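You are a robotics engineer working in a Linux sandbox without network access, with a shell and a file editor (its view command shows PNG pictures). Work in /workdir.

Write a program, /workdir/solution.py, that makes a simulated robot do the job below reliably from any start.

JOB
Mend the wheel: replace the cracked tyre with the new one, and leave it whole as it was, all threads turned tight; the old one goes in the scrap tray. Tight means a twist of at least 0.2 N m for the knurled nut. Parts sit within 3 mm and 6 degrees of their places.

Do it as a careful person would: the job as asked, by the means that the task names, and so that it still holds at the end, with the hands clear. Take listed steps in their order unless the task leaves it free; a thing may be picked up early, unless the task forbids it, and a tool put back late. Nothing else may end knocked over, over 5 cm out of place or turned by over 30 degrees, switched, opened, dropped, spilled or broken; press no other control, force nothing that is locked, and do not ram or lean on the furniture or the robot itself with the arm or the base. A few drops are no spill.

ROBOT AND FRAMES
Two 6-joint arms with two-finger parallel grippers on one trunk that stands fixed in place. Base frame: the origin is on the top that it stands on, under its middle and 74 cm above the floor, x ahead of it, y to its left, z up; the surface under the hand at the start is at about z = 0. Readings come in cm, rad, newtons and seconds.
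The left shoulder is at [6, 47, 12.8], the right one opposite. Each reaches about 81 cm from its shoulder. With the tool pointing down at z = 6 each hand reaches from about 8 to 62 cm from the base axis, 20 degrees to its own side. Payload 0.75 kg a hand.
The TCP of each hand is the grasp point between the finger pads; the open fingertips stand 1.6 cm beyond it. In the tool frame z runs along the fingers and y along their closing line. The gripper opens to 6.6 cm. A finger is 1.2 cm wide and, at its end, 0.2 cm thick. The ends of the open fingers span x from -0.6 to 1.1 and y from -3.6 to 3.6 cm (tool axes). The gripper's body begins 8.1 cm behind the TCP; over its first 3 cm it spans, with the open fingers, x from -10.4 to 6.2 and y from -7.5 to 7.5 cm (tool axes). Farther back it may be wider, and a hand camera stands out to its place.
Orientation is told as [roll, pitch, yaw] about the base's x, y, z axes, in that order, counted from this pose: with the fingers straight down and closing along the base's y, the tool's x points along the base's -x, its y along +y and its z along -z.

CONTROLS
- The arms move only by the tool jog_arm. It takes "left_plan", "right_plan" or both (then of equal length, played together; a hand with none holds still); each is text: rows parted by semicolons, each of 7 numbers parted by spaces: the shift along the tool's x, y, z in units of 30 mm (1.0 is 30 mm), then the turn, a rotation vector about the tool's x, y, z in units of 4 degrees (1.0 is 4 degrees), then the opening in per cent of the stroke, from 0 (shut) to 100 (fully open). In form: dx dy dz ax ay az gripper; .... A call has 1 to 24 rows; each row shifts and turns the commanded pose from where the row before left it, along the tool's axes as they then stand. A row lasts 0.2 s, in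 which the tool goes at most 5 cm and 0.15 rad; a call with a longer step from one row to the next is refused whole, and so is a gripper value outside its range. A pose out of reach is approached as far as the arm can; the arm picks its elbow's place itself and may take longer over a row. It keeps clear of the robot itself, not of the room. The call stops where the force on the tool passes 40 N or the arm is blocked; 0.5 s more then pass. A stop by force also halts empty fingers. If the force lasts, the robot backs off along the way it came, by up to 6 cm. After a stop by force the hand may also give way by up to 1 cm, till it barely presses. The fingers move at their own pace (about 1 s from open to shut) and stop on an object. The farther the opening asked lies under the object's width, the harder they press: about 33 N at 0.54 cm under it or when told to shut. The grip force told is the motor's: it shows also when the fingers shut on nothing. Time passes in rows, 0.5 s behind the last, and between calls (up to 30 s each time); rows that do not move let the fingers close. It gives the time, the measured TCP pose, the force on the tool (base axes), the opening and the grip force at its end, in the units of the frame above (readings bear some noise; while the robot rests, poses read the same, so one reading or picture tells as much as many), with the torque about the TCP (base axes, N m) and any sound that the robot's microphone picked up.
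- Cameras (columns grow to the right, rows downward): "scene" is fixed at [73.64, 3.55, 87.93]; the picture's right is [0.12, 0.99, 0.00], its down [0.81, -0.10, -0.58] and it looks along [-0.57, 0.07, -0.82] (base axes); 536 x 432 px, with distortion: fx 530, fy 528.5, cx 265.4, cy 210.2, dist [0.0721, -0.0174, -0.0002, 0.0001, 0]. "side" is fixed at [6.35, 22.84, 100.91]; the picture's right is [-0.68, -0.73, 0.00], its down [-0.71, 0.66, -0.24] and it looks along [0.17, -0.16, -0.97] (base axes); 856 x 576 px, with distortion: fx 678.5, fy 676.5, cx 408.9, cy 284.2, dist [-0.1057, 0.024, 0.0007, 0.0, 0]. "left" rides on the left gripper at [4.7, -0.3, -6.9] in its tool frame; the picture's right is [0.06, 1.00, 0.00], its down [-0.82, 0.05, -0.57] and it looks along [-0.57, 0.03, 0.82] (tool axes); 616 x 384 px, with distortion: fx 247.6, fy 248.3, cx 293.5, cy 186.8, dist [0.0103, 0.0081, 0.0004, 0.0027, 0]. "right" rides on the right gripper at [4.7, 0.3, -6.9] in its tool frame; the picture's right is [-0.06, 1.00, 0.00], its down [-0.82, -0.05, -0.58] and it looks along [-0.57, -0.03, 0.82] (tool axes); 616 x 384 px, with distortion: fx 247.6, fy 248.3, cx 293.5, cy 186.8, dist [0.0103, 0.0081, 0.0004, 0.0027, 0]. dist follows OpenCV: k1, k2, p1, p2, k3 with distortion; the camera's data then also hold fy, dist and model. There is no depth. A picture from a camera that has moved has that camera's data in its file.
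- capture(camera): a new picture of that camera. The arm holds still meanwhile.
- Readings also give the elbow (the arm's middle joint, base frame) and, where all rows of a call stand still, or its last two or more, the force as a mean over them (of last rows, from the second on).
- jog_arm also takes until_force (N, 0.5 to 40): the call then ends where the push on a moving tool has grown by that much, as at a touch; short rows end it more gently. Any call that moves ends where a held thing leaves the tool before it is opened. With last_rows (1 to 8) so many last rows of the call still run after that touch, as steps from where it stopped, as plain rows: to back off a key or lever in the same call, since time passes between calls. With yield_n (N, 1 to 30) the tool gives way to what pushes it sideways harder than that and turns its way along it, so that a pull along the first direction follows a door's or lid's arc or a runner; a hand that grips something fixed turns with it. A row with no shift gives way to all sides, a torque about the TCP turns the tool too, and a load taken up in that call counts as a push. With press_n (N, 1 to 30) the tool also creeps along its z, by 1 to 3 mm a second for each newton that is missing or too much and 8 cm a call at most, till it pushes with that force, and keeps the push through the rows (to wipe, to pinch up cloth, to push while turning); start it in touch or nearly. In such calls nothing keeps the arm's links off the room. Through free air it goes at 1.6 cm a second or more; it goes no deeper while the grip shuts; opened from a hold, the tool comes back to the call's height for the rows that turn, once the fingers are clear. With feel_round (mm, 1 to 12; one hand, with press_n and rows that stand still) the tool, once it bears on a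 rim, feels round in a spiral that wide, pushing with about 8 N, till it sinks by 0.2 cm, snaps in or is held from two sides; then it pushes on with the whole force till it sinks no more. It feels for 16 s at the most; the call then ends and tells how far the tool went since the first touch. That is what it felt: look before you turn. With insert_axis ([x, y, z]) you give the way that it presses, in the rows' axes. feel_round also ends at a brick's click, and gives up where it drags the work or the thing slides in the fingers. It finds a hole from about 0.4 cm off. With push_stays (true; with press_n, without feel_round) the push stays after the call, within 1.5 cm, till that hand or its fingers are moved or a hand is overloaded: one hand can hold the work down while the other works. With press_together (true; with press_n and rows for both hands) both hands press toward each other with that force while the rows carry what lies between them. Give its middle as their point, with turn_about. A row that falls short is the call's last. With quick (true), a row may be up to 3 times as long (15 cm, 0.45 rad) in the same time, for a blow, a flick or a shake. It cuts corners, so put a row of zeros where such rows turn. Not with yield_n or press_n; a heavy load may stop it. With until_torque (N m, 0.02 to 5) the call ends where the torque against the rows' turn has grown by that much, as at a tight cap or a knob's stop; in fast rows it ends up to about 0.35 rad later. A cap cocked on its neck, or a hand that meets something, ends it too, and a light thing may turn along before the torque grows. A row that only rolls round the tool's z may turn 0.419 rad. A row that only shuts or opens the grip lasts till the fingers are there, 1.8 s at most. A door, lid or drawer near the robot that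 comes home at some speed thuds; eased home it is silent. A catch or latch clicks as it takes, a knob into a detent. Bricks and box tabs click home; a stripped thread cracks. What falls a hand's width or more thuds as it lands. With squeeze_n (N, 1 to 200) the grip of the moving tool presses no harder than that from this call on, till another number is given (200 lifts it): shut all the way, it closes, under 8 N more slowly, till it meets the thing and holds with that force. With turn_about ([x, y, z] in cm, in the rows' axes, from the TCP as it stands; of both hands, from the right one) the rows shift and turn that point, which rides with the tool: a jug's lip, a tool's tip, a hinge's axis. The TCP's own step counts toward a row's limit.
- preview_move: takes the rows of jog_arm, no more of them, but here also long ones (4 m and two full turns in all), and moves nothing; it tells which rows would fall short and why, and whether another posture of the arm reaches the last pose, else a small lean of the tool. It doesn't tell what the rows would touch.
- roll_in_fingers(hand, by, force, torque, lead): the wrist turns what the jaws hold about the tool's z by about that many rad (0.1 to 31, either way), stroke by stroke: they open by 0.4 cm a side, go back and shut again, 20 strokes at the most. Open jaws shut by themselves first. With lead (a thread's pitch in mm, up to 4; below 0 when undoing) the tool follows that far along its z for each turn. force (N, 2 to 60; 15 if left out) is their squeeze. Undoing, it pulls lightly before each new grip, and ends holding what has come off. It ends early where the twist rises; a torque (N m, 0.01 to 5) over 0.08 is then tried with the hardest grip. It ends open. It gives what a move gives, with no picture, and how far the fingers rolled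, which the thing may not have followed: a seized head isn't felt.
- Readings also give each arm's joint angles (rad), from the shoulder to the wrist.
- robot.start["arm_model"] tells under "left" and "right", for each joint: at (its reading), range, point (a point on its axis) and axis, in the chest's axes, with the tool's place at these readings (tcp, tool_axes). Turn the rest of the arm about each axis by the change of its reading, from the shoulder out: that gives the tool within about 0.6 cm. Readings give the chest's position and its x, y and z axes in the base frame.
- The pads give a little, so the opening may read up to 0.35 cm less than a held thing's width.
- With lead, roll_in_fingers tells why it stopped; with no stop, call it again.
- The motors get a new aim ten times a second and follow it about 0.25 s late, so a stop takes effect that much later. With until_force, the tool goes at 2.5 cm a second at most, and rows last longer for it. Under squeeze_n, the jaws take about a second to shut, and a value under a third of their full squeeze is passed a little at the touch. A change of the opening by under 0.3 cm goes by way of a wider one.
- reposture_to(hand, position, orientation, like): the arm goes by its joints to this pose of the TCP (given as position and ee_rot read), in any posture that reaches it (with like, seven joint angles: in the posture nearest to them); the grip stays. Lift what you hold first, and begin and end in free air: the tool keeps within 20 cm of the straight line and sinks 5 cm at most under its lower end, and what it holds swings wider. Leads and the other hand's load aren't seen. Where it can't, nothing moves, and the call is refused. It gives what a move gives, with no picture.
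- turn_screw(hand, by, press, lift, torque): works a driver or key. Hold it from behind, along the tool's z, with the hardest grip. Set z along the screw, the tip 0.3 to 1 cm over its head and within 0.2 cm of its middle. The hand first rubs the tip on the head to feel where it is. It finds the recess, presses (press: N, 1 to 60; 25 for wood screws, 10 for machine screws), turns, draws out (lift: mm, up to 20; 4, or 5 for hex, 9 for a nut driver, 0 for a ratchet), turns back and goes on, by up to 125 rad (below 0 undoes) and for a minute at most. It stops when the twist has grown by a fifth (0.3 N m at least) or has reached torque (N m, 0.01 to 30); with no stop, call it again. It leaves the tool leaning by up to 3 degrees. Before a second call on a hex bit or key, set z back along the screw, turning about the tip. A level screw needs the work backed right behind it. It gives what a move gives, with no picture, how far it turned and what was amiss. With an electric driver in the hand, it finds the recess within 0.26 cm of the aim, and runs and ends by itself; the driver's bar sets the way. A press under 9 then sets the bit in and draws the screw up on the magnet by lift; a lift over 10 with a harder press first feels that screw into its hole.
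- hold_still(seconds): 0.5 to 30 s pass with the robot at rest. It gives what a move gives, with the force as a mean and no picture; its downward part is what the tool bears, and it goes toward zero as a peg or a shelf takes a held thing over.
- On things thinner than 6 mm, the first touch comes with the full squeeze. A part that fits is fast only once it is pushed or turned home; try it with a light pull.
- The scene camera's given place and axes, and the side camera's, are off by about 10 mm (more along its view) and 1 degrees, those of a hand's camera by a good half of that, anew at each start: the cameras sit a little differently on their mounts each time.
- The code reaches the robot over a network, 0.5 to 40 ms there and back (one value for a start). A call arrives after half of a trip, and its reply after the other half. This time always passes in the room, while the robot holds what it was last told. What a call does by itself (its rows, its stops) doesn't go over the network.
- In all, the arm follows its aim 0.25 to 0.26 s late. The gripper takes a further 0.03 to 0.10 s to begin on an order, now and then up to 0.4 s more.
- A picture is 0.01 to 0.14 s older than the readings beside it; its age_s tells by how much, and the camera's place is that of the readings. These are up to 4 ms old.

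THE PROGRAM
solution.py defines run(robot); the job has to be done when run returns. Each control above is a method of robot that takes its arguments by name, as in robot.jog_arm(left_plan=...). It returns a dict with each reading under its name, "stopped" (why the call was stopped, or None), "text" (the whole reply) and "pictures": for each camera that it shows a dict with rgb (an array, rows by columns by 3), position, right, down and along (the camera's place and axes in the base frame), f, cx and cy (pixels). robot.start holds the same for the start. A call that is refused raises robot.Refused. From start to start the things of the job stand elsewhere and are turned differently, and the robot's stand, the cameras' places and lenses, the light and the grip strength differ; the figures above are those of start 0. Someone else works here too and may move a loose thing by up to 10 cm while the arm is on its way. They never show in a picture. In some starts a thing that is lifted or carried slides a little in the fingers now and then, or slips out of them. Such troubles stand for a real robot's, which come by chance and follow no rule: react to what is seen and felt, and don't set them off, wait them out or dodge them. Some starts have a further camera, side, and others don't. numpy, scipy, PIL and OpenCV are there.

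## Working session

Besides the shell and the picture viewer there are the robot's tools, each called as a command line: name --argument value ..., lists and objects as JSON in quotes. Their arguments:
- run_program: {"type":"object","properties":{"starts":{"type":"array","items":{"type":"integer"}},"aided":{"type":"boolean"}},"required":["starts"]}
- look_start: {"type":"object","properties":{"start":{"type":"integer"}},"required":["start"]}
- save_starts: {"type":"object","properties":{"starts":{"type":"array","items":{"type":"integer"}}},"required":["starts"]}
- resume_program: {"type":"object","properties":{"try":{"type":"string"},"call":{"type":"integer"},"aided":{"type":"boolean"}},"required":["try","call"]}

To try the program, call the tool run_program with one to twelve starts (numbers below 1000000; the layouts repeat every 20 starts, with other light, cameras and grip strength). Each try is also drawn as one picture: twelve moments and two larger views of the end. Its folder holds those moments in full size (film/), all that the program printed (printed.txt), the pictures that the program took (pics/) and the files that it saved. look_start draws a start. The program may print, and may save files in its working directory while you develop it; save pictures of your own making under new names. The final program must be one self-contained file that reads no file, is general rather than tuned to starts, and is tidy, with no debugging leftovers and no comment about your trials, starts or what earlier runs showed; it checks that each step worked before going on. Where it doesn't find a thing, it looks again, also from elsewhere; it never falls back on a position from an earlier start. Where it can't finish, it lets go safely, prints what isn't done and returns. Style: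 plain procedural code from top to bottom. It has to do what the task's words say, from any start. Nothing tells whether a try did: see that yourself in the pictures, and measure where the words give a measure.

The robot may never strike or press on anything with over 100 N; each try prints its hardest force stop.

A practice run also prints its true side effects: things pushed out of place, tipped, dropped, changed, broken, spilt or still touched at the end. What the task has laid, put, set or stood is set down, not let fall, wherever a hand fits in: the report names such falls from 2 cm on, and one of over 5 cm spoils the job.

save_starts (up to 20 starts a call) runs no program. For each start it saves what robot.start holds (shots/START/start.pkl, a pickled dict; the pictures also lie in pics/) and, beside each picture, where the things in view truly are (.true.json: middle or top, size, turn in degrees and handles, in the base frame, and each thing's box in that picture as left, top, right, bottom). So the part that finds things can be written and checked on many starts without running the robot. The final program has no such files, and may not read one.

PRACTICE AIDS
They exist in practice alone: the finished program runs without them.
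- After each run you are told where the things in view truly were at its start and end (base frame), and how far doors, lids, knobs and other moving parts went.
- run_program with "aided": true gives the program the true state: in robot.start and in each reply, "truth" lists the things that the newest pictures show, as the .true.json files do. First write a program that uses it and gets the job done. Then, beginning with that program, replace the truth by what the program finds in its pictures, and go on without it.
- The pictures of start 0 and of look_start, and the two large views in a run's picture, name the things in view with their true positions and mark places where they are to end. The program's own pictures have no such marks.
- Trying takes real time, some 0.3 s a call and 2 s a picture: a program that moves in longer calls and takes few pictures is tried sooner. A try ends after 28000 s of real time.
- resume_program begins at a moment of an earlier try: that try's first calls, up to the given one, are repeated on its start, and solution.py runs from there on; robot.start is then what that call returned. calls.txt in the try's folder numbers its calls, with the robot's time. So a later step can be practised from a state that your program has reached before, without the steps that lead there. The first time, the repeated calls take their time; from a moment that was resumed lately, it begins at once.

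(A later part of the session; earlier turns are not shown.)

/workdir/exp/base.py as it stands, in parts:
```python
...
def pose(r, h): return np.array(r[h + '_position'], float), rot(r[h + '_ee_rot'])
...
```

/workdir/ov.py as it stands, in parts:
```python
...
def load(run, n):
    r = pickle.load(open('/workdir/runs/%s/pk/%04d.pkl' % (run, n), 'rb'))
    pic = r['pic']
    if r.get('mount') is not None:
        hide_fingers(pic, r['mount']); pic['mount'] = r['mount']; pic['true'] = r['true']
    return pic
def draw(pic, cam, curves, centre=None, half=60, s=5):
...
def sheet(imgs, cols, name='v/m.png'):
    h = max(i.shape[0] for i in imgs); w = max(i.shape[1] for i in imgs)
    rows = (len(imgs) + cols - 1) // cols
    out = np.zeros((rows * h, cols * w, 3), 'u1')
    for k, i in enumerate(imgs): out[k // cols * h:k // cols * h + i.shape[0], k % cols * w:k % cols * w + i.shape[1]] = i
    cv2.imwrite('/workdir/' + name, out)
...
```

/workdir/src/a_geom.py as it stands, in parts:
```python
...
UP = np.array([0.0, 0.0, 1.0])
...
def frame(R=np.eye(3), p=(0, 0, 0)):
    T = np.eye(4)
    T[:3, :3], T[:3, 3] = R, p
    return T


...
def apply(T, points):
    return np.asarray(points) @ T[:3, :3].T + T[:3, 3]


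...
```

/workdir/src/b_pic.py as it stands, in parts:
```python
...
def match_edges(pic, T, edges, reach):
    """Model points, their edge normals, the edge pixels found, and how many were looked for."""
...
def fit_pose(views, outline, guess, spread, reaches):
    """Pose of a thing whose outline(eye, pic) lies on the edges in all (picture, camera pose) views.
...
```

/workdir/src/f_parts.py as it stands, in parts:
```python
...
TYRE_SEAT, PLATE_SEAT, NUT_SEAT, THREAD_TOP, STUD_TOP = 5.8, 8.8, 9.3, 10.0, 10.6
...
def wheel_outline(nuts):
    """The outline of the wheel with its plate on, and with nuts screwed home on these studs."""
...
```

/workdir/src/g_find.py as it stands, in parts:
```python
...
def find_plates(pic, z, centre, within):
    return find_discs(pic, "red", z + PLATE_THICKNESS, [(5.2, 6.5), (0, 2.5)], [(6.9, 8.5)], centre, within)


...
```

run_program --starts '[20,21,22,23,24,25,26,27,28,29]' --aided true

```text
start 20: the program ran to its end; ended at 26 s after 27 calls; force stops 0; side effects: none; picture: runs/018_start20/film.png
truly, at the start (base frame, cm): new tyre middle [27.8, -15.2, 1.5], turned -81.0 degrees; clamp plate middle [31.5, 5.5, 9.9], turned -90.0 degrees; knurled nut middle [35.5, 5.5, 10.7], turned -90.0 degrees; knurled nut middle [29.5, 9.0, 10.7], turned -90.0 degrees; knurled nut middle [29.5, 2.0, 10.7], turned -90.0 degrees; cracked tyre middle [31.5, 5.5, 7.3], turned -90.0 degrees; scrap top [34.0, 33.5, 0.4], turned -90.0 degrees; scrap tray middle [34.0, 33.5, 1.5], turned -90.0 degrees; leaflet middle [56.7, 11.2, 13.3], turned -90.0 degrees
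truly, at the end (base frame, cm): new tyre middle [27.8, -15.2, 1.5], turned -81.0 degrees; clamp plate middle [31.5, 5.5, 9.9], turned -90.0 degrees; knurled nut middle [35.5, 5.5, 10.7], turned -90.0 degrees; knurled nut middle [29.5, 9.0, 10.7], turned -90.0 degrees; knurled nut middle [29.5, 2.0, 10.7], turned -90.0 degrees; cracked tyre middle [31.5, 5.5, 7.3], turned -90.0 degrees; scrap top [34.0, 33.5, 0.4], turned -90.0 degrees; scrap tray middle [34.0, 33.5, 1.5], turned -90.0 degrees; leaflet middle [56.7, 11.2, 13.3], turned -90.0 degrees; induction plate middle [26.5, -80.0, 14.3], turned -90.0 degrees

start 21: the program ran to its end; ended at 28 s after 27 calls; force stops 0; side effects: none; picture: runs/018_start21/film.png
truly, at the start (base frame, cm): new tyre middle [20.4, -26.5, 1.5], turned 7.0 degrees; clamp plate middle [31.5, -4.5, 9.9], turned -90.0 degrees; knurled nut middle [35.5, -4.5, 10.7], turned -90.0 degrees; knurled nut middle [29.5, -1.0, 10.7], turned -90.0 degrees; knurled nut middle [29.5, -8.0, 10.7], turned -90.0 degrees; cracked tyre middle [31.5, -4.5, 7.3], turned -90.0 degrees; scrap top [34.0, 23.5, 0.4], turned -90.0 degrees; scrap tray middle [34.0, 23.5, 1.5], turned -90.0 degrees; leaflet middle [57.3, -2.2, 13.3], turned -83.0 degrees
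truly, at the end (base frame, cm): new tyre middle [20.4, -26.5, 1.5], turned 7.0 degrees; clamp plate middle [31.5, -4.5, 9.9], turned -90.0 degrees; knurled nut middle [35.5, -4.5, 10.7], turned -90.0 degrees; knurled nut middle [29.5, -1.0, 10.7], turned -90.0 degrees; knurled nut middle [29.5, -8.0, 10.7], turned -90.0 degrees; cracked tyre middle [31.5, -4.5, 7.3], turned -90.0 degrees; scrap top [34.0, 23.5, 0.4], turned -90.0 degrees; scrap tray middle [34.0, 23.5, 1.5], turned -90.0 degrees; leaflet middle [57.3, -2.2, 13.3], turned -83.0 degrees

start 22: the program ran to its end; ended at 27 s after 27 calls; force stops 0; side effects: none; picture: runs/018_start22/film.png
truly, at the start (base frame, cm): new tyre middle [13.5, -21.6, 1.5], turned -149.0 degrees; clamp plate middle [21.5, 0.5, 9.9], turned -90.0 degrees; knurled nut middle [25.5, 0.5, 10.7], turned -90.0 degrees; knurled nut middle [19.5, 4.0, 10.7], turned -90.0 degrees; knurled nut middle [19.5, -3.0, 10.7], turned -90.0 degrees; cracked tyre middle [21.5, 0.5, 7.3], turned -90.0 degrees; scrap top [24.0, 28.5, 0.4], turned -90.0 degrees; leaflet middle [51.9, -5.9, 13.3], turned -74.0 degrees; scrap tray middle [24.0, 28.5, 1.5], turned -90.0 degrees
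truly, at the end (base frame, cm): new tyre middle [13.5, -21.6, 1.5], turned -149.0 degrees; clamp plate middle [21.5, 0.5, 9.9], turned -90.0 degrees; knurled nut middle [25.5, 0.5, 10.7], turned -90.0 degrees; knurled nut middle [19.5, 4.0, 10.7], turned -90.0 degrees; knurled nut middle [19.5, -3.0, 10.7], turned -90.0 degrees; cracked tyre middle [21.5, 0.5, 7.3], turned -90.0 degrees; scrap top [24.0, 28.5, 0.4], turned -90.0 degrees; scrap tray middle [24.0, 28.5, 1.5], turned -90.0 degrees; leaflet middle [51.9, -5.9, 13.3], turned -74.0 degrees

start 23: the program ran to its end; ended at 27 s after 27 calls; force stops 0; side effects: none; picture: runs/018_start23/film.png
truly, at the start (base frame, cm): new tyre middle [11.9, -26.0, 1.5], turned -158.0 degrees; clamp plate middle [26.5, 5.5, 9.9], turned -90.0 degrees; knurled nut middle [30.5, 5.5, 10.7], turned -90.0 degrees; knurled nut middle [24.5, 9.0, 10.7], turned -90.0 degrees; knurled nut middle [24.5, 2.0, 10.7], turned -90.0 degrees; cracked tyre middle [26.5, 5.5, 7.3], turned -90.0 degrees; scrap top [29.0, 33.5, 0.4], turned -90.0 degrees; leaflet middle [53.0, -4.0, 13.3], turned -89.0 degrees; scrap tray middle [29.0, 33.5, 1.5], turned -90.0 degrees
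truly, at the end (base frame, cm): new tyre middle [11.9, -26.0, 1.5], turned -158.0 degrees; clamp plate middle [26.5, 5.5, 9.9], turned -90.0 degrees; knurled nut middle [30.5, 5.5, 10.7], turned -90.0 degrees; knurled nut middle [24.5, 9.0, 10.7], turned -90.0 degrees; knurled nut middle [24.5, 2.0, 10.7], turned -90.0 degrees; cracked tyre middle [26.5, 5.5, 7.3], turned -90.0 degrees; scrap top [29.0, 33.5, 0.4], turned -90.0 degrees; scrap tray middle [29.0, 33.5, 1.5], turned -90.0 degrees; leaflet middle [53.0, -4.0, 13.3], turned -89.0 degrees

start 24: the program ran to its end; ended at 28 s after 27 calls; force stops 0; side effects: none; picture: runs/018_start24/film.png
truly, at the start (base frame, cm): new tyre middle [29.4, -26.2, 1.5], turned -115.0 degrees; clamp plate middle [26.5, -4.5, 9.9], turned -90.0 degrees; knurled nut middle [30.5, -4.5, 10.7], turned -90.0 degrees; knurled nut middle [24.5, -1.0, 10.7], turned -90.0 degrees; knurled nut middle [24.5, -8.0, 10.7], turned -90.0 degrees; cracked tyre middle [26.5, -4.5, 7.3], turned -90.0 degrees; scrap top [29.0, 23.5, 0.4], turned -90.0 degrees; scrap tray middle [29.0, 23.5, 1.5], turned -90.0 degrees; leaflet middle [56.3, 1.5, 13.3], turned -105.0 degrees
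truly, at the end (base frame, cm): new tyre middle [29.4, -26.2, 1.5], turned -115.0 degrees; clamp plate middle [26.5, -4.5, 9.9], turned -90.0 degrees; knurled nut middle [30.5, -4.5, 10.7], turned -90.0 degrees; knurled nut middle [24.5, -1.0, 10.7], turned -90.0 degrees; knurled nut middle [24.5, -8.0, 10.7], turned -90.0 degrees; cracked tyre middle [26.5, -4.5, 7.3], turned -90.0 degrees; scrap top [29.0, 23.5, 0.4], turned -90.0 degrees; scrap tray middle [29.0, 23.5, 1.5], turned -90.0 degrees

start 25: the program ran to its end; ended at 27 s after 27 calls; force stops 0; side effects: none; picture: runs/018_start25/film.png
truly, at the start (base frame, cm): new tyre middle [14.5, -28.4, 1.5], turned 23.0 degrees; clamp plate middle [16.5, -4.5, 9.9], turned -90.0 degrees; knurled nut middle [20.5, -4.5, 10.7], turned -90.0 degrees; knurled nut middle [14.5, -1.0, 10.7], turned -90.0 degrees; knurled nut middle [14.5, -8.0, 10.7], turned -90.0 degrees; cracked tyre middle [16.5, -4.5, 7.3], turned -90.0 degrees; scrap top [19.0, 23.5, 0.4], turned -90.0 degrees; leaflet middle [44.1, 0.0, 13.3], turned -83.0 degrees; scrap tray middle [19.0, 23.5, 1.5], turned -90.0 degrees
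truly, at the end (base frame, cm): new tyre middle [14.5, -28.4, 1.5], turned 23.0 degrees; clamp plate middle [16.5, -4.5, 9.9], turned -90.0 degrees; knurled nut middle [20.5, -4.5, 10.7], turned -90.0 degrees; knurled nut middle [14.5, -1.0, 10.7], turned -90.0 degrees; knurled nut middle [14.5, -8.0, 10.7], turned -90.0 degrees; cracked tyre middle [16.5, -4.5, 7.3], turned -90.0 degrees; scrap top [19.0, 23.5, 0.4], turned -90.0 degrees; scrap tray middle [19.0, 23.5, 1.5], turned -90.0 degrees; leaflet middle [44.1, 0.0, 13.3], turned -83.0 degrees

start 26: the program ran to its end; ended at 26 s after 27 calls; force stops 0; side effects: none; picture: runs/018_start26/film.png
truly, at the start (base frame, cm): new tyre middle [25.6, -27.2, 1.5], turned -141.0 degrees; clamp plate middle [26.5, -4.5, 9.9], turned -90.0 degrees; knurled nut middle [30.5, -4.5, 10.7], turned -90.0 degrees; knurled nut middle [24.5, -1.0, 10.7], turned -90.0 degrees; knurled nut middle [24.5, -8.0, 10.7], turned -90.0 degrees; cracked tyre middle [26.5, -4.5, 7.3], turned -90.0 degrees; scrap top [29.0, 23.5, 0.4], turned -90.0 degrees; scrap tray middle [29.0, 23.5, 1.5], turned -90.0 degrees; leaflet middle [56.0, -10.0, 13.3], turned -87.0 degrees
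truly, at the end (base frame, cm): new tyre middle [25.6, -27.2, 1.5], turned -141.0 degrees; clamp plate middle [26.5, -4.5, 9.9], turned -90.0 degrees; knurled nut middle [30.5, -4.5, 10.7], turned -90.0 degrees; knurled nut middle [24.5, -1.0, 10.7], turned -90.0 degrees; knurled nut middle [24.5, -8.0, 10.7], turned -90.0 degrees; cracked tyre middle [26.5, -4.5, 7.3], turned -90.0 degrees; scrap top [29.0, 23.5, 0.4], turned -90.0 degrees; scrap tray middle [29.0, 23.5, 1.5], turned -90.0 degrees; leaflet middle [56.0, -10.0, 13.3], turned -87.0 degrees

start 27: the program ran to its end; ended at 27 s after 27 calls; force stops 0; side effects: none; picture: runs/018_start27/film.png
truly, at the start (base frame, cm): new tyre middle [23.5, -26.5, 1.5], turned 144.0 degrees; clamp plate middle [26.5, 5.5, 9.9], turned -90.0 degrees; knurled nut middle [30.5, 5.5, 10.7], turned -90.0 degrees; knurled nut middle [24.5, 9.0, 10.7], turned -90.0 degrees; knurled nut middle [24.5, 2.0, 10.7], turned -90.0 degrees; cracked tyre middle [26.5, 5.5, 7.3], turned -90.0 degrees; scrap top [29.0, 33.5, 0.4], turned -90.0 degrees; scrap tray middle [29.0, 33.5, 1.5], turned -90.0 degrees; leaflet middle [53.3, 6.0, 13.3], turned -86.0 degrees
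truly, at the end (base frame, cm): new tyre middle [23.5, -26.5, 1.5], turned 144.0 degrees; clamp plate middle [26.5, 5.5, 9.9], turned -90.0 degrees; knurled nut middle [30.5, 5.5, 10.7], turned -90.0 degrees; knurled nut middle [24.5, 9.0, 10.7], turned -90.0 degrees; knurled nut middle [24.5, 2.0, 10.7], turned -90.0 degrees; cracked tyre middle [26.5, 5.5, 7.3], turned -90.0 degrees; scrap top [29.0, 33.5, 0.4], turned -90.0 degrees; scrap tray middle [29.0, 33.5, 1.5], turned -90.0 degrees; leaflet middle [53.3, 6.0, 13.3], turned -86.0 degrees; induction plate middle [21.5, -80.0, 14.3], turned -90.0 degrees

start 28: the program ran to its end; ended at 27 s after 27 calls; force stops 0; side effects: none; picture: runs/018_start28/film.png
truly, at the start (base frame, cm): new tyre middle [25.5, -26.5, 1.5], turned -33.0 degrees; clamp plate middle [26.5, -4.5, 9.9], turned -90.0 degrees; knurled nut middle [30.5, -4.5, 10.7], turned -90.0 degrees; knurled nut middle [24.5, -1.0, 10.7], turned -90.0 degrees; knurled nut middle [24.5, -8.0, 10.7], turned -90.0 degrees; cracked tyre middle [26.5, -4.5, 7.3], turned -90.0 degrees; scrap top [29.0, 23.5, 0.4], turned -90.0 degrees; scrap tray middle [29.0, 23.5, 1.5], turned -90.0 degrees; leaflet middle [55.6, 5.0, 13.3], turned -90.0 degrees
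truly, at the end (base frame, cm): new tyre middle [25.5, -26.5, 1.5], turned -33.0 degrees; clamp plate middle [26.5, -4.5, 9.9], turned -90.0 degrees; knurled nut middle [30.5, -4.5, 10.7], turned -90.0 degrees; knurled nut middle [24.5, -1.0, 10.7], turned -90.0 degrees; knurled nut middle [24.5, -8.0, 10.7], turned -90.0 degrees; cracked tyre middle [26.5, -4.5, 7.3], turned -90.0 degrees; scrap top [29.0, 23.5, 0.4], turned -90.0 degrees; scrap tray middle [29.0, 23.5, 1.5], turned -90.0 degrees; leaflet middle [55.6, 5.0, 13.3], turned -90.0 degrees

start 29: the program ran to its end; ended at 27 s after 27 calls; force stops 0; side effects: none; picture: runs/018_start29/film.png
truly, at the start (base frame, cm): new tyre middle [28.9, -23.2, 1.5], turned 142.0 degrees; clamp plate middle [26.5, 0.5, 9.9], turned -90.0 degrees; knurled nut middle [30.5, 0.5, 10.7], turned -90.0 degrees; knurled nut middle [24.5, 4.0, 10.7], turned -90.0 degrees; knurled nut middle [24.5, -3.0, 10.7], turned -90.0 degrees; cracked tyre middle [26.5, 0.5, 7.3], turned -90.0 degrees; scrap top [29.0, 28.5, 0.4], turned -90.0 degrees; scrap tray middle [29.0, 28.5, 1.5], turned -90.0 degrees; leaflet middle [55.6, 3.1, 13.3], turned -100.0 degrees
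truly, at the end (base frame, cm): new tyre middle [28.9, -23.2, 1.5], turned 142.0 degrees; clamp plate middle [26.5, 0.5, 9.9], turned -90.0 degrees; knurled nut middle [30.5, 0.5, 10.7], turned -90.0 degrees; knurled nut middle [24.5, 4.0, 10.7], turned -90.0 degrees; knurled nut middle [24.5, -3.0, 10.7], turned -90.0 degrees; cracked tyre middle [26.5, 0.5, 7.3], turned -90.0 degrees; scrap top [29.0, 28.5, 0.4], turned -90.0 degrees; scrap tray middle [29.0, 28.5, 1.5], turned -90.0 degrees; leaflet middle [55.6, 3.1, 13.3], turned -100.0 degrees
```

run_program --starts '[30,31,32,33,34,35,36,37,38,39]' --aided true

```text
start 30: the program ran to its end; ended at 26 s after 27 calls; force stops 0; side effects: none; picture: runs/019_start30/film.png
truly, at the start (base frame, cm): new tyre middle [18.0, -26.2, 1.5], turned -57.0 degrees; clamp plate middle [21.5, -4.5, 9.9], turned -90.0 degrees; knurled nut middle [25.5, -4.5, 10.7], turned -90.0 degrees; knurled nut middle [19.5, -1.0, 10.7], turned -90.0 degrees; knurled nut middle [19.5, -8.0, 10.7], turned -90.0 degrees; cracked tyre middle [21.5, -4.5, 7.3], turned -90.0 degrees; scrap top [24.0, 23.5, 0.4], turned -90.0 degrees; leaflet middle [49.3, -9.3, 13.3], turned -89.0 degrees; scrap tray middle [24.0, 23.5, 1.5], turned -90.0 degrees
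truly, at the end (base frame, cm): new tyre middle [18.0, -26.2, 1.5], turned -57.0 degrees; clamp plate middle [21.5, -4.5, 9.9], turned -90.0 degrees; knurled nut middle [25.5, -4.5, 10.7], turned -90.0 degrees; knurled nut middle [19.5, -1.0, 10.7], turned -90.0 degrees; knurled nut middle [19.5, -8.0, 10.7], turned -90.0 degrees; cracked tyre middle [21.5, -4.5, 7.3], turned -90.0 degrees; scrap top [24.0, 23.5, 0.4], turned -90.0 degrees; scrap tray middle [24.0, 23.5, 1.5], turned -90.0 degrees; leaflet middle [49.3, -9.3, 13.3], turned -89.0 degrees

start 31: the program ran to its end; ended at 27 s after 27 calls; force stops 0; side effects: none; picture: runs/019_start31/film.png
truly, at the start (base frame, cm): new tyre middle [14.1, -28.4, 1.5], turned -77.0 degrees; clamp plate middle [16.5, -4.5, 9.9], turned -90.0 degrees; knurled nut middle [20.5, -4.5, 10.7], turned -90.0 degrees; knurled nut middle [14.5, -1.0, 10.7], turned -90.0 degrees; knurled nut middle [14.5, -8.0, 10.7], turned -90.0 degrees; cracked tyre middle [16.5, -4.5, 7.3], turned -90.0 degrees; scrap top [19.0, 23.5, 0.4], turned -90.0 degrees; leaflet middle [42.3, 0.5, 13.3], turned -95.0 degrees; scrap tray middle [19.0, 23.5, 1.5], turned -90.0 degrees
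truly, at the end (base frame, cm): new tyre middle [14.1, -28.4, 1.5], turned -77.0 degrees; clamp plate middle [16.5, -4.5, 9.9], turned -90.0 degrees; knurled nut middle [20.5, -4.5, 10.7], turned -90.0 degrees; knurled nut middle [14.5, -1.0, 10.7], turned -90.0 degrees; knurled nut middle [14.5, -8.0, 10.7], turned -90.0 degrees; cracked tyre middle [16.5, -4.5, 7.3], turned -90.0 degrees; scrap top [19.0, 23.5, 0.4], turned -90.0 degrees; scrap tray middle [19.0, 23.5, 1.5], turned -90.0 degrees; leaflet middle [42.3, 0.5, 13.3], turned -95.0 degrees

start 32: the program ran to its end; ended at 27 s after 27 calls; force stops 0; side effects: none; picture: runs/019_start32/film.png
truly, at the start (base frame, cm): new tyre middle [15.1, -24.8, 1.5], turned 131.0 degrees; clamp plate middle [26.5, -4.5, 9.9], turned -90.0 degrees; knurled nut middle [30.5, -4.5, 10.7], turned -90.0 degrees; knurled nut middle [24.5, -1.0, 10.7], turned -90.0 degrees; knurled nut middle [24.5, -8.0, 10.7], turned -90.0 degrees; cracked tyre middle [26.5, -4.5, 7.3], turned -90.0 degrees; scrap top [29.0, 23.5, 0.4], turned -90.0 degrees; leaflet middle [52.1, -0.6, 13.3], turned -96.0 degrees; scrap tray middle [29.0, 23.5, 1.5], turned -90.0 degrees
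truly, at the end (base frame, cm): new tyre middle [15.1, -24.8, 1.5], turned 131.0 degrees; clamp plate middle [26.5, -4.5, 9.9], turned -90.0 degrees; knurled nut middle [30.5, -4.5, 10.7], turned -90.0 degrees; knurled nut middle [24.5, -1.0, 10.7], turned -90.0 degrees; knurled nut middle [24.5, -8.0, 10.7], turned -90.0 degrees; cracked tyre middle [26.5, -4.5, 7.3], turned -90.0 degrees; scrap top [29.0, 23.5, 0.4], turned -90.0 degrees; scrap tray middle [29.0, 23.5, 1.5], turned -90.0 degrees; leaflet middle [52.1, -0.6, 13.3], turned -96.0 degrees

start 33: the program ran to its end; ended at 27 s after 27 calls; force stops 0; side effects: none; picture: runs/019_start33/film.png
truly, at the start (base frame, cm): new tyre middle [22.1, -28.6, 1.5], turned 105.0 degrees; clamp plate middle [31.5, 5.5, 9.9], turned -90.0 degrees; knurled nut middle [35.5, 5.5, 10.7], turned -90.0 degrees; knurled nut middle [29.5, 9.0, 10.7], turned -90.0 degrees; knurled nut middle [29.5, 2.0, 10.7], turned -90.0 degrees; cracked tyre middle [31.5, 5.5, 7.3], turned -90.0 degrees; scrap top [34.0, 33.5, 0.4], turned -90.0 degrees; scrap tray middle [34.0, 33.5, 1.5], turned -90.0 degrees; leaflet middle [61.3, -1.7, 13.3], turned -95.0 degrees
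truly, at the end (base frame, cm): new tyre middle [22.1, -28.6, 1.5], turned 105.0 degrees; clamp plate middle [31.5, 5.5, 9.9], turned -90.0 degrees; knurled nut middle [35.5, 5.5, 10.7], turned -90.0 degrees; knurled nut middle [29.5, 9.0, 10.7], turned -90.0 degrees; knurled nut middle [29.5, 2.0, 10.7], turned -90.0 degrees; cracked tyre middle [31.5, 5.5, 7.3], turned -90.0 degrees; scrap top [34.0, 33.5, 0.4], turned -90.0 degrees; scrap tray middle [34.0, 33.5, 1.5], turned -90.0 degrees; induction plate middle [26.5, -80.0, 14.3], turned -90.0 degrees

start 34: the program ran to its end; ended at 27 s after 27 calls; force stops 0; side effects: none; picture: runs/019_start34/film.png
truly, at the start (base frame, cm): new tyre middle [27.5, -32.4, 1.5], turned 41.0 degrees; clamp plate middle [31.5, -4.5, 9.9], turned -90.0 degrees; knurled nut middle [35.5, -4.5, 10.7], turned -90.0 degrees; knurled nut middle [29.5, -1.0, 10.7], turned -90.0 degrees; knurled nut middle [29.5, -8.0, 10.7], turned -90.0 degrees; cracked tyre middle [31.5, -4.5, 7.3], turned -90.0 degrees; scrap top [34.0, 23.5, 0.4], turned -90.0 degrees; scrap tray middle [34.0, 23.5, 1.5], turned -90.0 degrees; leaflet middle [58.3, -13.6, 13.3], turned -101.0 degrees
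truly, at the end (base frame, cm): new tyre middle [27.5, -32.4, 1.5], turned 41.0 degrees; clamp plate middle [31.5, -4.5, 9.9], turned -90.0 degrees; knurled nut middle [35.5, -4.5, 10.7], turned -90.0 degrees; knurled nut middle [29.5, -1.0, 10.7], turned -90.0 degrees; knurled nut middle [29.5, -8.0, 10.7], turned -90.0 degrees; cracked tyre middle [31.5, -4.5, 7.3], turned -90.0 degrees; scrap top [34.0, 23.5, 0.4], turned -90.0 degrees; scrap tray middle [34.0, 23.5, 1.5], turned -90.0 degrees; leaflet middle [58.3, -13.6, 13.3], turned -101.0 degrees

start 35: the program ran to its end; ended at 27 s after 27 calls; force stops 0; side effects: none; picture: runs/019_start35/film.png
truly, at the start (base frame, cm): new tyre middle [14.8, -31.1, 1.5], turned -162.0 degrees; clamp plate middle [21.5, -4.5, 9.9], turned -90.0 degrees; knurled nut middle [25.5, -4.5, 10.7], turned -90.0 degrees; knurled nut middle [19.5, -1.0, 10.7], turned -90.0 degrees; knurled nut middle [19.5, -8.0, 10.7], turned -90.0 degrees; cracked tyre middle [21.5, -4.5, 7.3], turned -90.0 degrees; scrap top [24.0, 23.5, 0.4], turned -90.0 degrees; leaflet middle [45.0, -11.6, 13.3], turned -85.0 degrees; scrap tray middle [24.0, 23.5, 1.5], turned -90.0 degrees
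truly, at the end (base frame, cm): new tyre middle [14.8, -31.1, 1.5], turned -162.0 degrees; clamp plate middle [21.5, -4.5, 9.9], turned -90.0 degrees; knurled nut middle [25.5, -4.5, 10.7], turned -90.0 degrees; knurled nut middle [19.5, -1.0, 10.7], turned -90.0 degrees; knurled nut middle [19.5, -8.0, 10.7], turned -90.0 degrees; cracked tyre middle [21.5, -4.5, 7.3], turned -90.0 degrees; scrap top [24.0, 23.5, 0.4], turned -90.0 degrees; scrap tray middle [24.0, 23.5, 1.5], turned -90.0 degrees; leaflet middle [45.0, -11.6, 13.3], turned -85.0 degrees

start 36: the program ran to its end; ended at 27 s after 27 calls; force stops 0; side effects: none; picture: runs/019_start36/film.png
truly, at the start (base frame, cm): new tyre middle [10.8, -16.6, 1.5], turned 90.0 degrees; clamp plate middle [21.5, 0.5, 9.9], turned -90.0 degrees; knurled nut middle [25.5, 0.5, 10.7], turned -90.0 degrees; knurled nut middle [19.5, 4.0, 10.7], turned -90.0 degrees; knurled nut middle [19.5, -3.0, 10.7], turned -90.0 degrees; cracked tyre middle [21.5, 0.5, 7.3], turned -90.0 degrees; scrap top [24.0, 28.5, 0.4], turned -90.0 degrees; leaflet middle [48.8, -8.5, 13.3], turned -102.0 degrees; scrap tray middle [24.0, 28.5, 1.5], turned -90.0 degrees
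truly, at the end (base frame, cm): new tyre middle [10.8, -16.6, 1.5], turned 90.0 degrees; clamp plate middle [21.5, 0.5, 9.9], turned -90.0 degrees; knurled nut middle [25.5, 0.5, 10.7], turned -90.0 degrees; knurled nut middle [19.5, 4.0, 10.7], turned -90.0 degrees; knurled nut middle [19.5, -3.0, 10.7], turned -90.0 degrees; cracked tyre middle [21.5, 0.5, 7.3], turned -90.0 degrees; scrap top [24.0, 28.5, 0.4], turned -90.0 degrees; scrap tray middle [24.0, 28.5, 1.5], turned -90.0 degrees; leaflet middle [48.8, -8.5, 13.3], turned -102.0 degrees

start 37: the program ran to its end; ended at 27 s after 27 calls; force stops 0; side effects: none; picture: runs/019_start37/film.png
truly, at the start (base frame, cm): new tyre middle [26.7, -24.8, 1.5], turned -143.0 degrees; clamp plate middle [26.5, 5.5, 9.9], turned -90.0 degrees; knurled nut middle [30.5, 5.5, 10.7], turned -90.0 degrees; knurled nut middle [24.5, 9.0, 10.7], turned -90.0 degrees; knurled nut middle [24.5, 2.0, 10.7], turned -90.0 degrees; cracked tyre middle [26.5, 5.5, 7.3], turned -90.0 degrees; scrap top [29.0, 33.5, 0.4], turned -90.0 degrees; scrap tray middle [29.0, 33.5, 1.5], turned -90.0 degrees; leaflet middle [54.4, -7.1, 13.3], turned -103.0 degrees
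truly, at the end (base frame, cm): new tyre middle [26.7, -24.8, 1.5], turned -143.0 degrees; clamp plate middle [26.5, 5.5, 9.9], turned -90.0 degrees; knurled nut middle [30.5, 5.5, 10.7], turned -90.0 degrees; knurled nut middle [24.5, 9.0, 10.7], turned -90.0 degrees; knurled nut middle [24.5, 2.0, 10.7], turned -90.0 degrees; cracked tyre middle [26.5, 5.5, 7.3], turned -90.0 degrees; scrap top [29.0, 33.5, 0.4], turned -90.0 degrees; scrap tray middle [29.0, 33.5, 1.5], turned -90.0 degrees; leaflet middle [54.4, -7.1, 13.3], turned -103.0 degrees

start 38: the program ran to its end; ended at 27 s after 27 calls; force stops 0; side effects: none; picture: runs/019_start38/film.png
truly, at the start (base frame, cm): new tyre middle [23.1, -27.5, 1.5], turned -74.0 degrees; clamp plate middle [31.5, 0.5, 9.9], turned -90.0 degrees; knurled nut middle [35.5, 0.5, 10.7], turned -90.0 degrees; knurled nut middle [29.5, 4.0, 10.7], turned -90.0 degrees; knurled nut middle [29.5, -3.0, 10.7], turned -90.0 degrees; cracked tyre middle [31.5, 0.5, 7.3], turned -90.0 degrees; scrap top [34.0, 28.5, 0.4], turned -90.0 degrees; scrap tray middle [34.0, 28.5, 1.5], turned -90.0 degrees; leaflet middle [60.7, -7.6, 13.3], turned -99.0 degrees
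truly, at the end (base frame, cm): new tyre middle [23.1, -27.5, 1.5], turned -74.0 degrees; clamp plate middle [31.5, 0.5, 9.9], turned -90.0 degrees; knurled nut middle [35.5, 0.5, 10.7], turned -90.0 degrees; knurled nut middle [29.5, 4.0, 10.7], turned -90.0 degrees; knurled nut middle [29.5, -3.0, 10.7], turned -90.0 degrees; cracked tyre middle [31.5, 0.5, 7.3], turned -90.0 degrees; scrap top [34.0, 28.5, 0.4], turned -90.0 degrees; scrap tray middle [34.0, 28.5, 1.5], turned -90.0 degrees; leaflet middle [60.7, -7.6, 13.3], turned -99.0 degrees

start 39: the program ran to its end; ended at 26 s after 27 calls; force stops 0; side effects: none; picture: runs/019_start39/film.png
truly, at the start (base frame, cm): new tyre middle [31.6, -29.5, 1.5], turned -57.0 degrees; clamp plate middle [31.5, 0.5, 9.9], turned -90.0 degrees; knurled nut middle [35.5, 0.5, 10.7], turned -90.0 degrees; knurled nut middle [29.5, 4.0, 10.7], turned -90.0 degrees; knurled nut middle [29.5, -3.0, 10.7], turned -90.0 degrees; cracked tyre middle [31.5, 0.5, 7.3], turned -90.0 degrees; scrap top [34.0, 28.5, 0.4], turned -90.0 degrees; scrap tray middle [34.0, 28.5, 1.5], turned -90.0 degrees; leaflet middle [59.8, 8.9, 13.3], turned -76.0 degrees
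truly, at the end (base frame, cm): new tyre middle [31.6, -29.5, 1.5], turned -57.0 degrees; clamp plate middle [31.5, 0.5, 9.9], turned -90.0 degrees; knurled nut middle [35.5, 0.5, 10.7], turned -90.0 degrees; knurled nut middle [29.5, 4.0, 10.7], turned -90.0 degrees; knurled nut middle [29.5, -3.0, 10.7], turned -90.0 degrees; cracked tyre middle [31.5, 0.5, 7.3], turned -90.0 degrees; scrap top [34.0, 28.5, 0.4], turned -90.0 degrees; scrap tray middle [34.0, 28.5, 1.5], turned -90.0 degrees; leaflet middle [59.8, 8.9, 13.3], turned -76.0 degrees
```

```bash
cd /workdir && for d in runs/01[89]_*; do echo $d $(grep -E "wheel|mount|look" $d/dbg.txt | sed -E 's/\[[^]]*\]//g; s/ +/ /g; s/([0-9]\.[0-9]{2})[0-9]+/\1/g' | tr '\n' ' ') $(grep -cE "leant|stopped|reach" $d/dbg.txt); done; cut -c1-200 runs/019_start38/dbg.txt
```

```text
runs/018_start20 wheel 0.70 0.67 mount 0.94 look 155 0.69 look 169 0.70 mount 0.92 look 182 0.74 look 182 0.76 0
runs/018_start21 wheel 0.73 0.74 mount 0.93 look 170 0.69 look 166 0.68 mount 0.93 look 175 0.74 look 186 0.75 0
runs/018_start22 wheel 0.81 0.82 mount 1.0 look 171 0.71 look 158 0.68 mount 0.98 look 199 0.79 look 184 0.77 0
runs/018_start23 wheel 0.81 0.62 mount 0.98 look 175 0.72 look 165 0.69 mount 0.94 look 180 0.78 look 189 0.75 0
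runs/018_start24 wheel 0.79 0.76 mount 0.97 look 179 0.70 look 173 0.71 mount 0.97 look 180 0.72 look 172 0.73 0
runs/018_start25 wheel 0.79 0.81 mount 0.99 look 146 0.62 look 148 0.62 mount 0.95 look 182 0.76 look 181 0.76 0
runs/018_start26 wheel 0.75 0.71 mount 0.99 look 157 0.74 look 160 0.69 mount 0.95 look 171 0.75 look 174 0.73 0
runs/018_start27 wheel 0.78 0.81 mount 0.96 look 179 0.72 look 171 0.70 mount 0.98 look 173 0.75 look 173 0.73 0
runs/018_start28 wheel 0.69 0.55 mount 0.94 look 164 0.70 look 159 0.68 mount 0.96 look 196 0.77 look 182 0.75 0
runs/018_start29 wheel 0.81 0.83 mount 0.97 look 138 0.59 look 152 0.64 mount 0.99 look 187 0.77 look 181 0.77 0
runs/019_start30 wheel 0.69 0.40 mount 1.0 look 162 0.68 look 161 0.68 mount 0.91 look 178 0.74 look 186 0.76 0
runs/019_start31 wheel 0.75 0.67 mount 0.99 look 85 0.37 look 9 0.04 mount 0.97 look 174 0.81 look 180 0.76 0
runs/019_start32 wheel 0.68 0.67 mount 0.97 look 163 0.69 look 172 0.71 mount 0.94 look 174 0.72 look 173 0.72 0
runs/019_start33 wheel 0.76 0.78 mount 0.95 look 166 0.71 look 155 0.68 mount 0.97 look 184 0.77 look 171 0.73 0
runs/019_start34 wheel 0.81 0.62 mount 0.98 look 177 0.70 look 159 0.68 mount 0.89 look 163 0.70 look 186 0.76 0
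runs/019_start35 wheel 0.82 0.61 mount 0.92 look 130 0.54 look 144 0.60 mount 0.83 look 170 0.78 look 175 0.74 0
runs/019_start36 wheel 0.74 0.69 mount 0.98 look 165 0.77 look 175 0.68 mount 0.91 look 189 0.77 look 175 0.74 0
runs/019_start37 wheel 0.75 0.73 mount 0.95 look 169 0.71 look 164 0.69 mount 0.92 look 178 0.74 look 185 0.76 0
runs/019_start38 wheel 0.78 0.78 mount 0.97 look 181 0.72 look 161 0.68 mount 0.95 look 168 0.71 look 182 0.76 0
runs/019_start39 wheel 0.74 0.76 mount 0.95 look 164 0.70 look 160 0.69 mount 0.99 look 182 0.75 look 183 0.76 0
#1 t=2.2 jog_ l [32.19 37.46 23.93] yaw -19.7 lean [-0.19 -0.54] F [ 2.9 -0.9  1.7] T [0.04, 0.08, -0.02] gap 6.6 0.0  
#2 t=4.3 jog_ r [ 32.28 -37.45  23.96] yaw 20.1 lean [-0.03  0.42] F [3.6 2.2 2.1] T [0.02, 0.06, 0.04] gap 6.61 0.0  
wheel 0.7839238047599792 [30.55  1.96  0.  ] 0.7887931034482759
#4 t=5.8 jog_ l [32.19 37.46 23.91] yaw -20.0 lean [-0.05 -0.65] F [ 3.4 -1.2  0.6] T [0.01, -0.08, 0.0] gap 2.61 0.0  
#5 picture left
#6 t=6.8 jog_ l [32.18 37.47 23.91] yaw -20.0 lean [-0.05 -0.65] F [ 3.4 -0.4 -0.1] T [0.01, -0.06, 0.0] gap 4.49 0.0  
#7 picture left
#8 t=7.8 jog_ l [32.17 37.47 23.92] yaw -20.0 lean [-0.05 -0.65] F [ 2.5 -0.8  1. ] T [0.0, -0.08, 0.0] gap 6.63 0.2  
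#9 picture left
mount [  4.76  -0.39  -7.27 -27.93 -26.03  83.83] 0.9772727272727273
#10 t=10.4 jog_ l [27.05  8.15 17.68] yaw -61.8 lean [0.48 1.17] F [-3.3  3.3 -1.4] T [-0.06, -0.02, -0.02] gap 6.63 0.1  
#11 picture left
   look 181 0.72 [-0.87  1.84 -0.06 -0.03  1.41  0.12]
#12 t=11.7 jog_ l [28.71  5.52 14.74] yaw -61.2 lean [-0.06  0.25] F [-3.4  4.9 -1.7] T [0.11, 0.07, 0.03] gap 6.63 0.0  
#13 picture left
   look 161 0.68 [-0.04 -0.01  0.02  0.09  0.12 -0.05]
errors [ 0.15 -0.28  0.49  1.3   0.49  0.14] [-0.19  1.75 -0.   -0.02 -0.01 -0.    0.  ]
#14 t=12.7 jog_ l [28.73  5.34 15.89] yaw -61.2 lean [-0.05  0.22] F [-2.5  4.7 -1.5] T [-0.1, -0.02, -0.01] gap 6.63 0.1  
#15 t=15.7 jog_ l [32.2  38.85 24.22] yaw -20.3 lean [ 0.68 -1.07] F [ 4.1 -2.3  0.6] T [-0.01, -0.12, 0.04] gap 6.63 0.1  
#16 t=17.1 jog_ r [ 32.16 -37.5   23.87] yaw 20.1 lean [-0.03  0.42] F [ 1.9  0.8 -0.2] T [0.02, -0.13, 0.01] gap 2.61 0.1  
#17 picture right
#18 t=18.1 jog_ r [ 32.16 -37.5   23.87] yaw 20.1 lean [-0.03  0.42] F [ 3.  -0.1  1.2] T [-0.05, 0.07, -0.01] gap 4.51 0.0  
#19 picture right
#20 t=19.3 jog_ r [ 32.15 -37.5   23.88] yaw 20.1 lean [-0.03  0.42] F [0.8 0.2 0.2] T [0.0, -0.05, -0.03] gap 6.57 0.1  
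#21 picture right
mount [  4.65   0.28  -6.49 -27.12 -28.52  90.35] 0.9595959595959596
#22 t=22.1 jog_ r [27.23 -4.35 17.46] yaw 63.2 lean [ 0.13 -0.64] F [-3.  -5.3 -2. ] T [0.09, -0.09, 0.01] gap 6.57 0.1  
#23 picture right
   look 168 0.71 [-0.84  0.95  0.01 -0.25  1.76  1.47]
#24 t=23.4 jog_ r [28.81 -1.45 14.81] yaw 63.6 lean [-0.09 -0.51] F [-3.  -5.1 -0.5] T [-0.09, 0.09, -0.02] gap 6.57 0.1  
#25 picture right
   look 182 0.76 [ 0.02 -0.01  0.03 -0.2   0.    0.05]
errors [ 0.24 -0.19  0.3   1.41  0.98 -1.25] [-0.    1.05  0.01  0.    0.   -0.    0.  ]
#26 t=24.5 jog_ r [28.82 -1.47 15.73] yaw 63.6 lean [-0.2  -0.92] F [-3.4 -6.8 -2.6] T [0.09, -0.08, -0.01] gap 6.57 0.1  
#27 t=27.4 jog_ r [ 32.22 -36.26  24.51] yaw 19.8 lean [0.88 1.48] F [4.1 1.2 1.7] T [0.02, -0.11, 0.02] gap 6.57 0.1  
```

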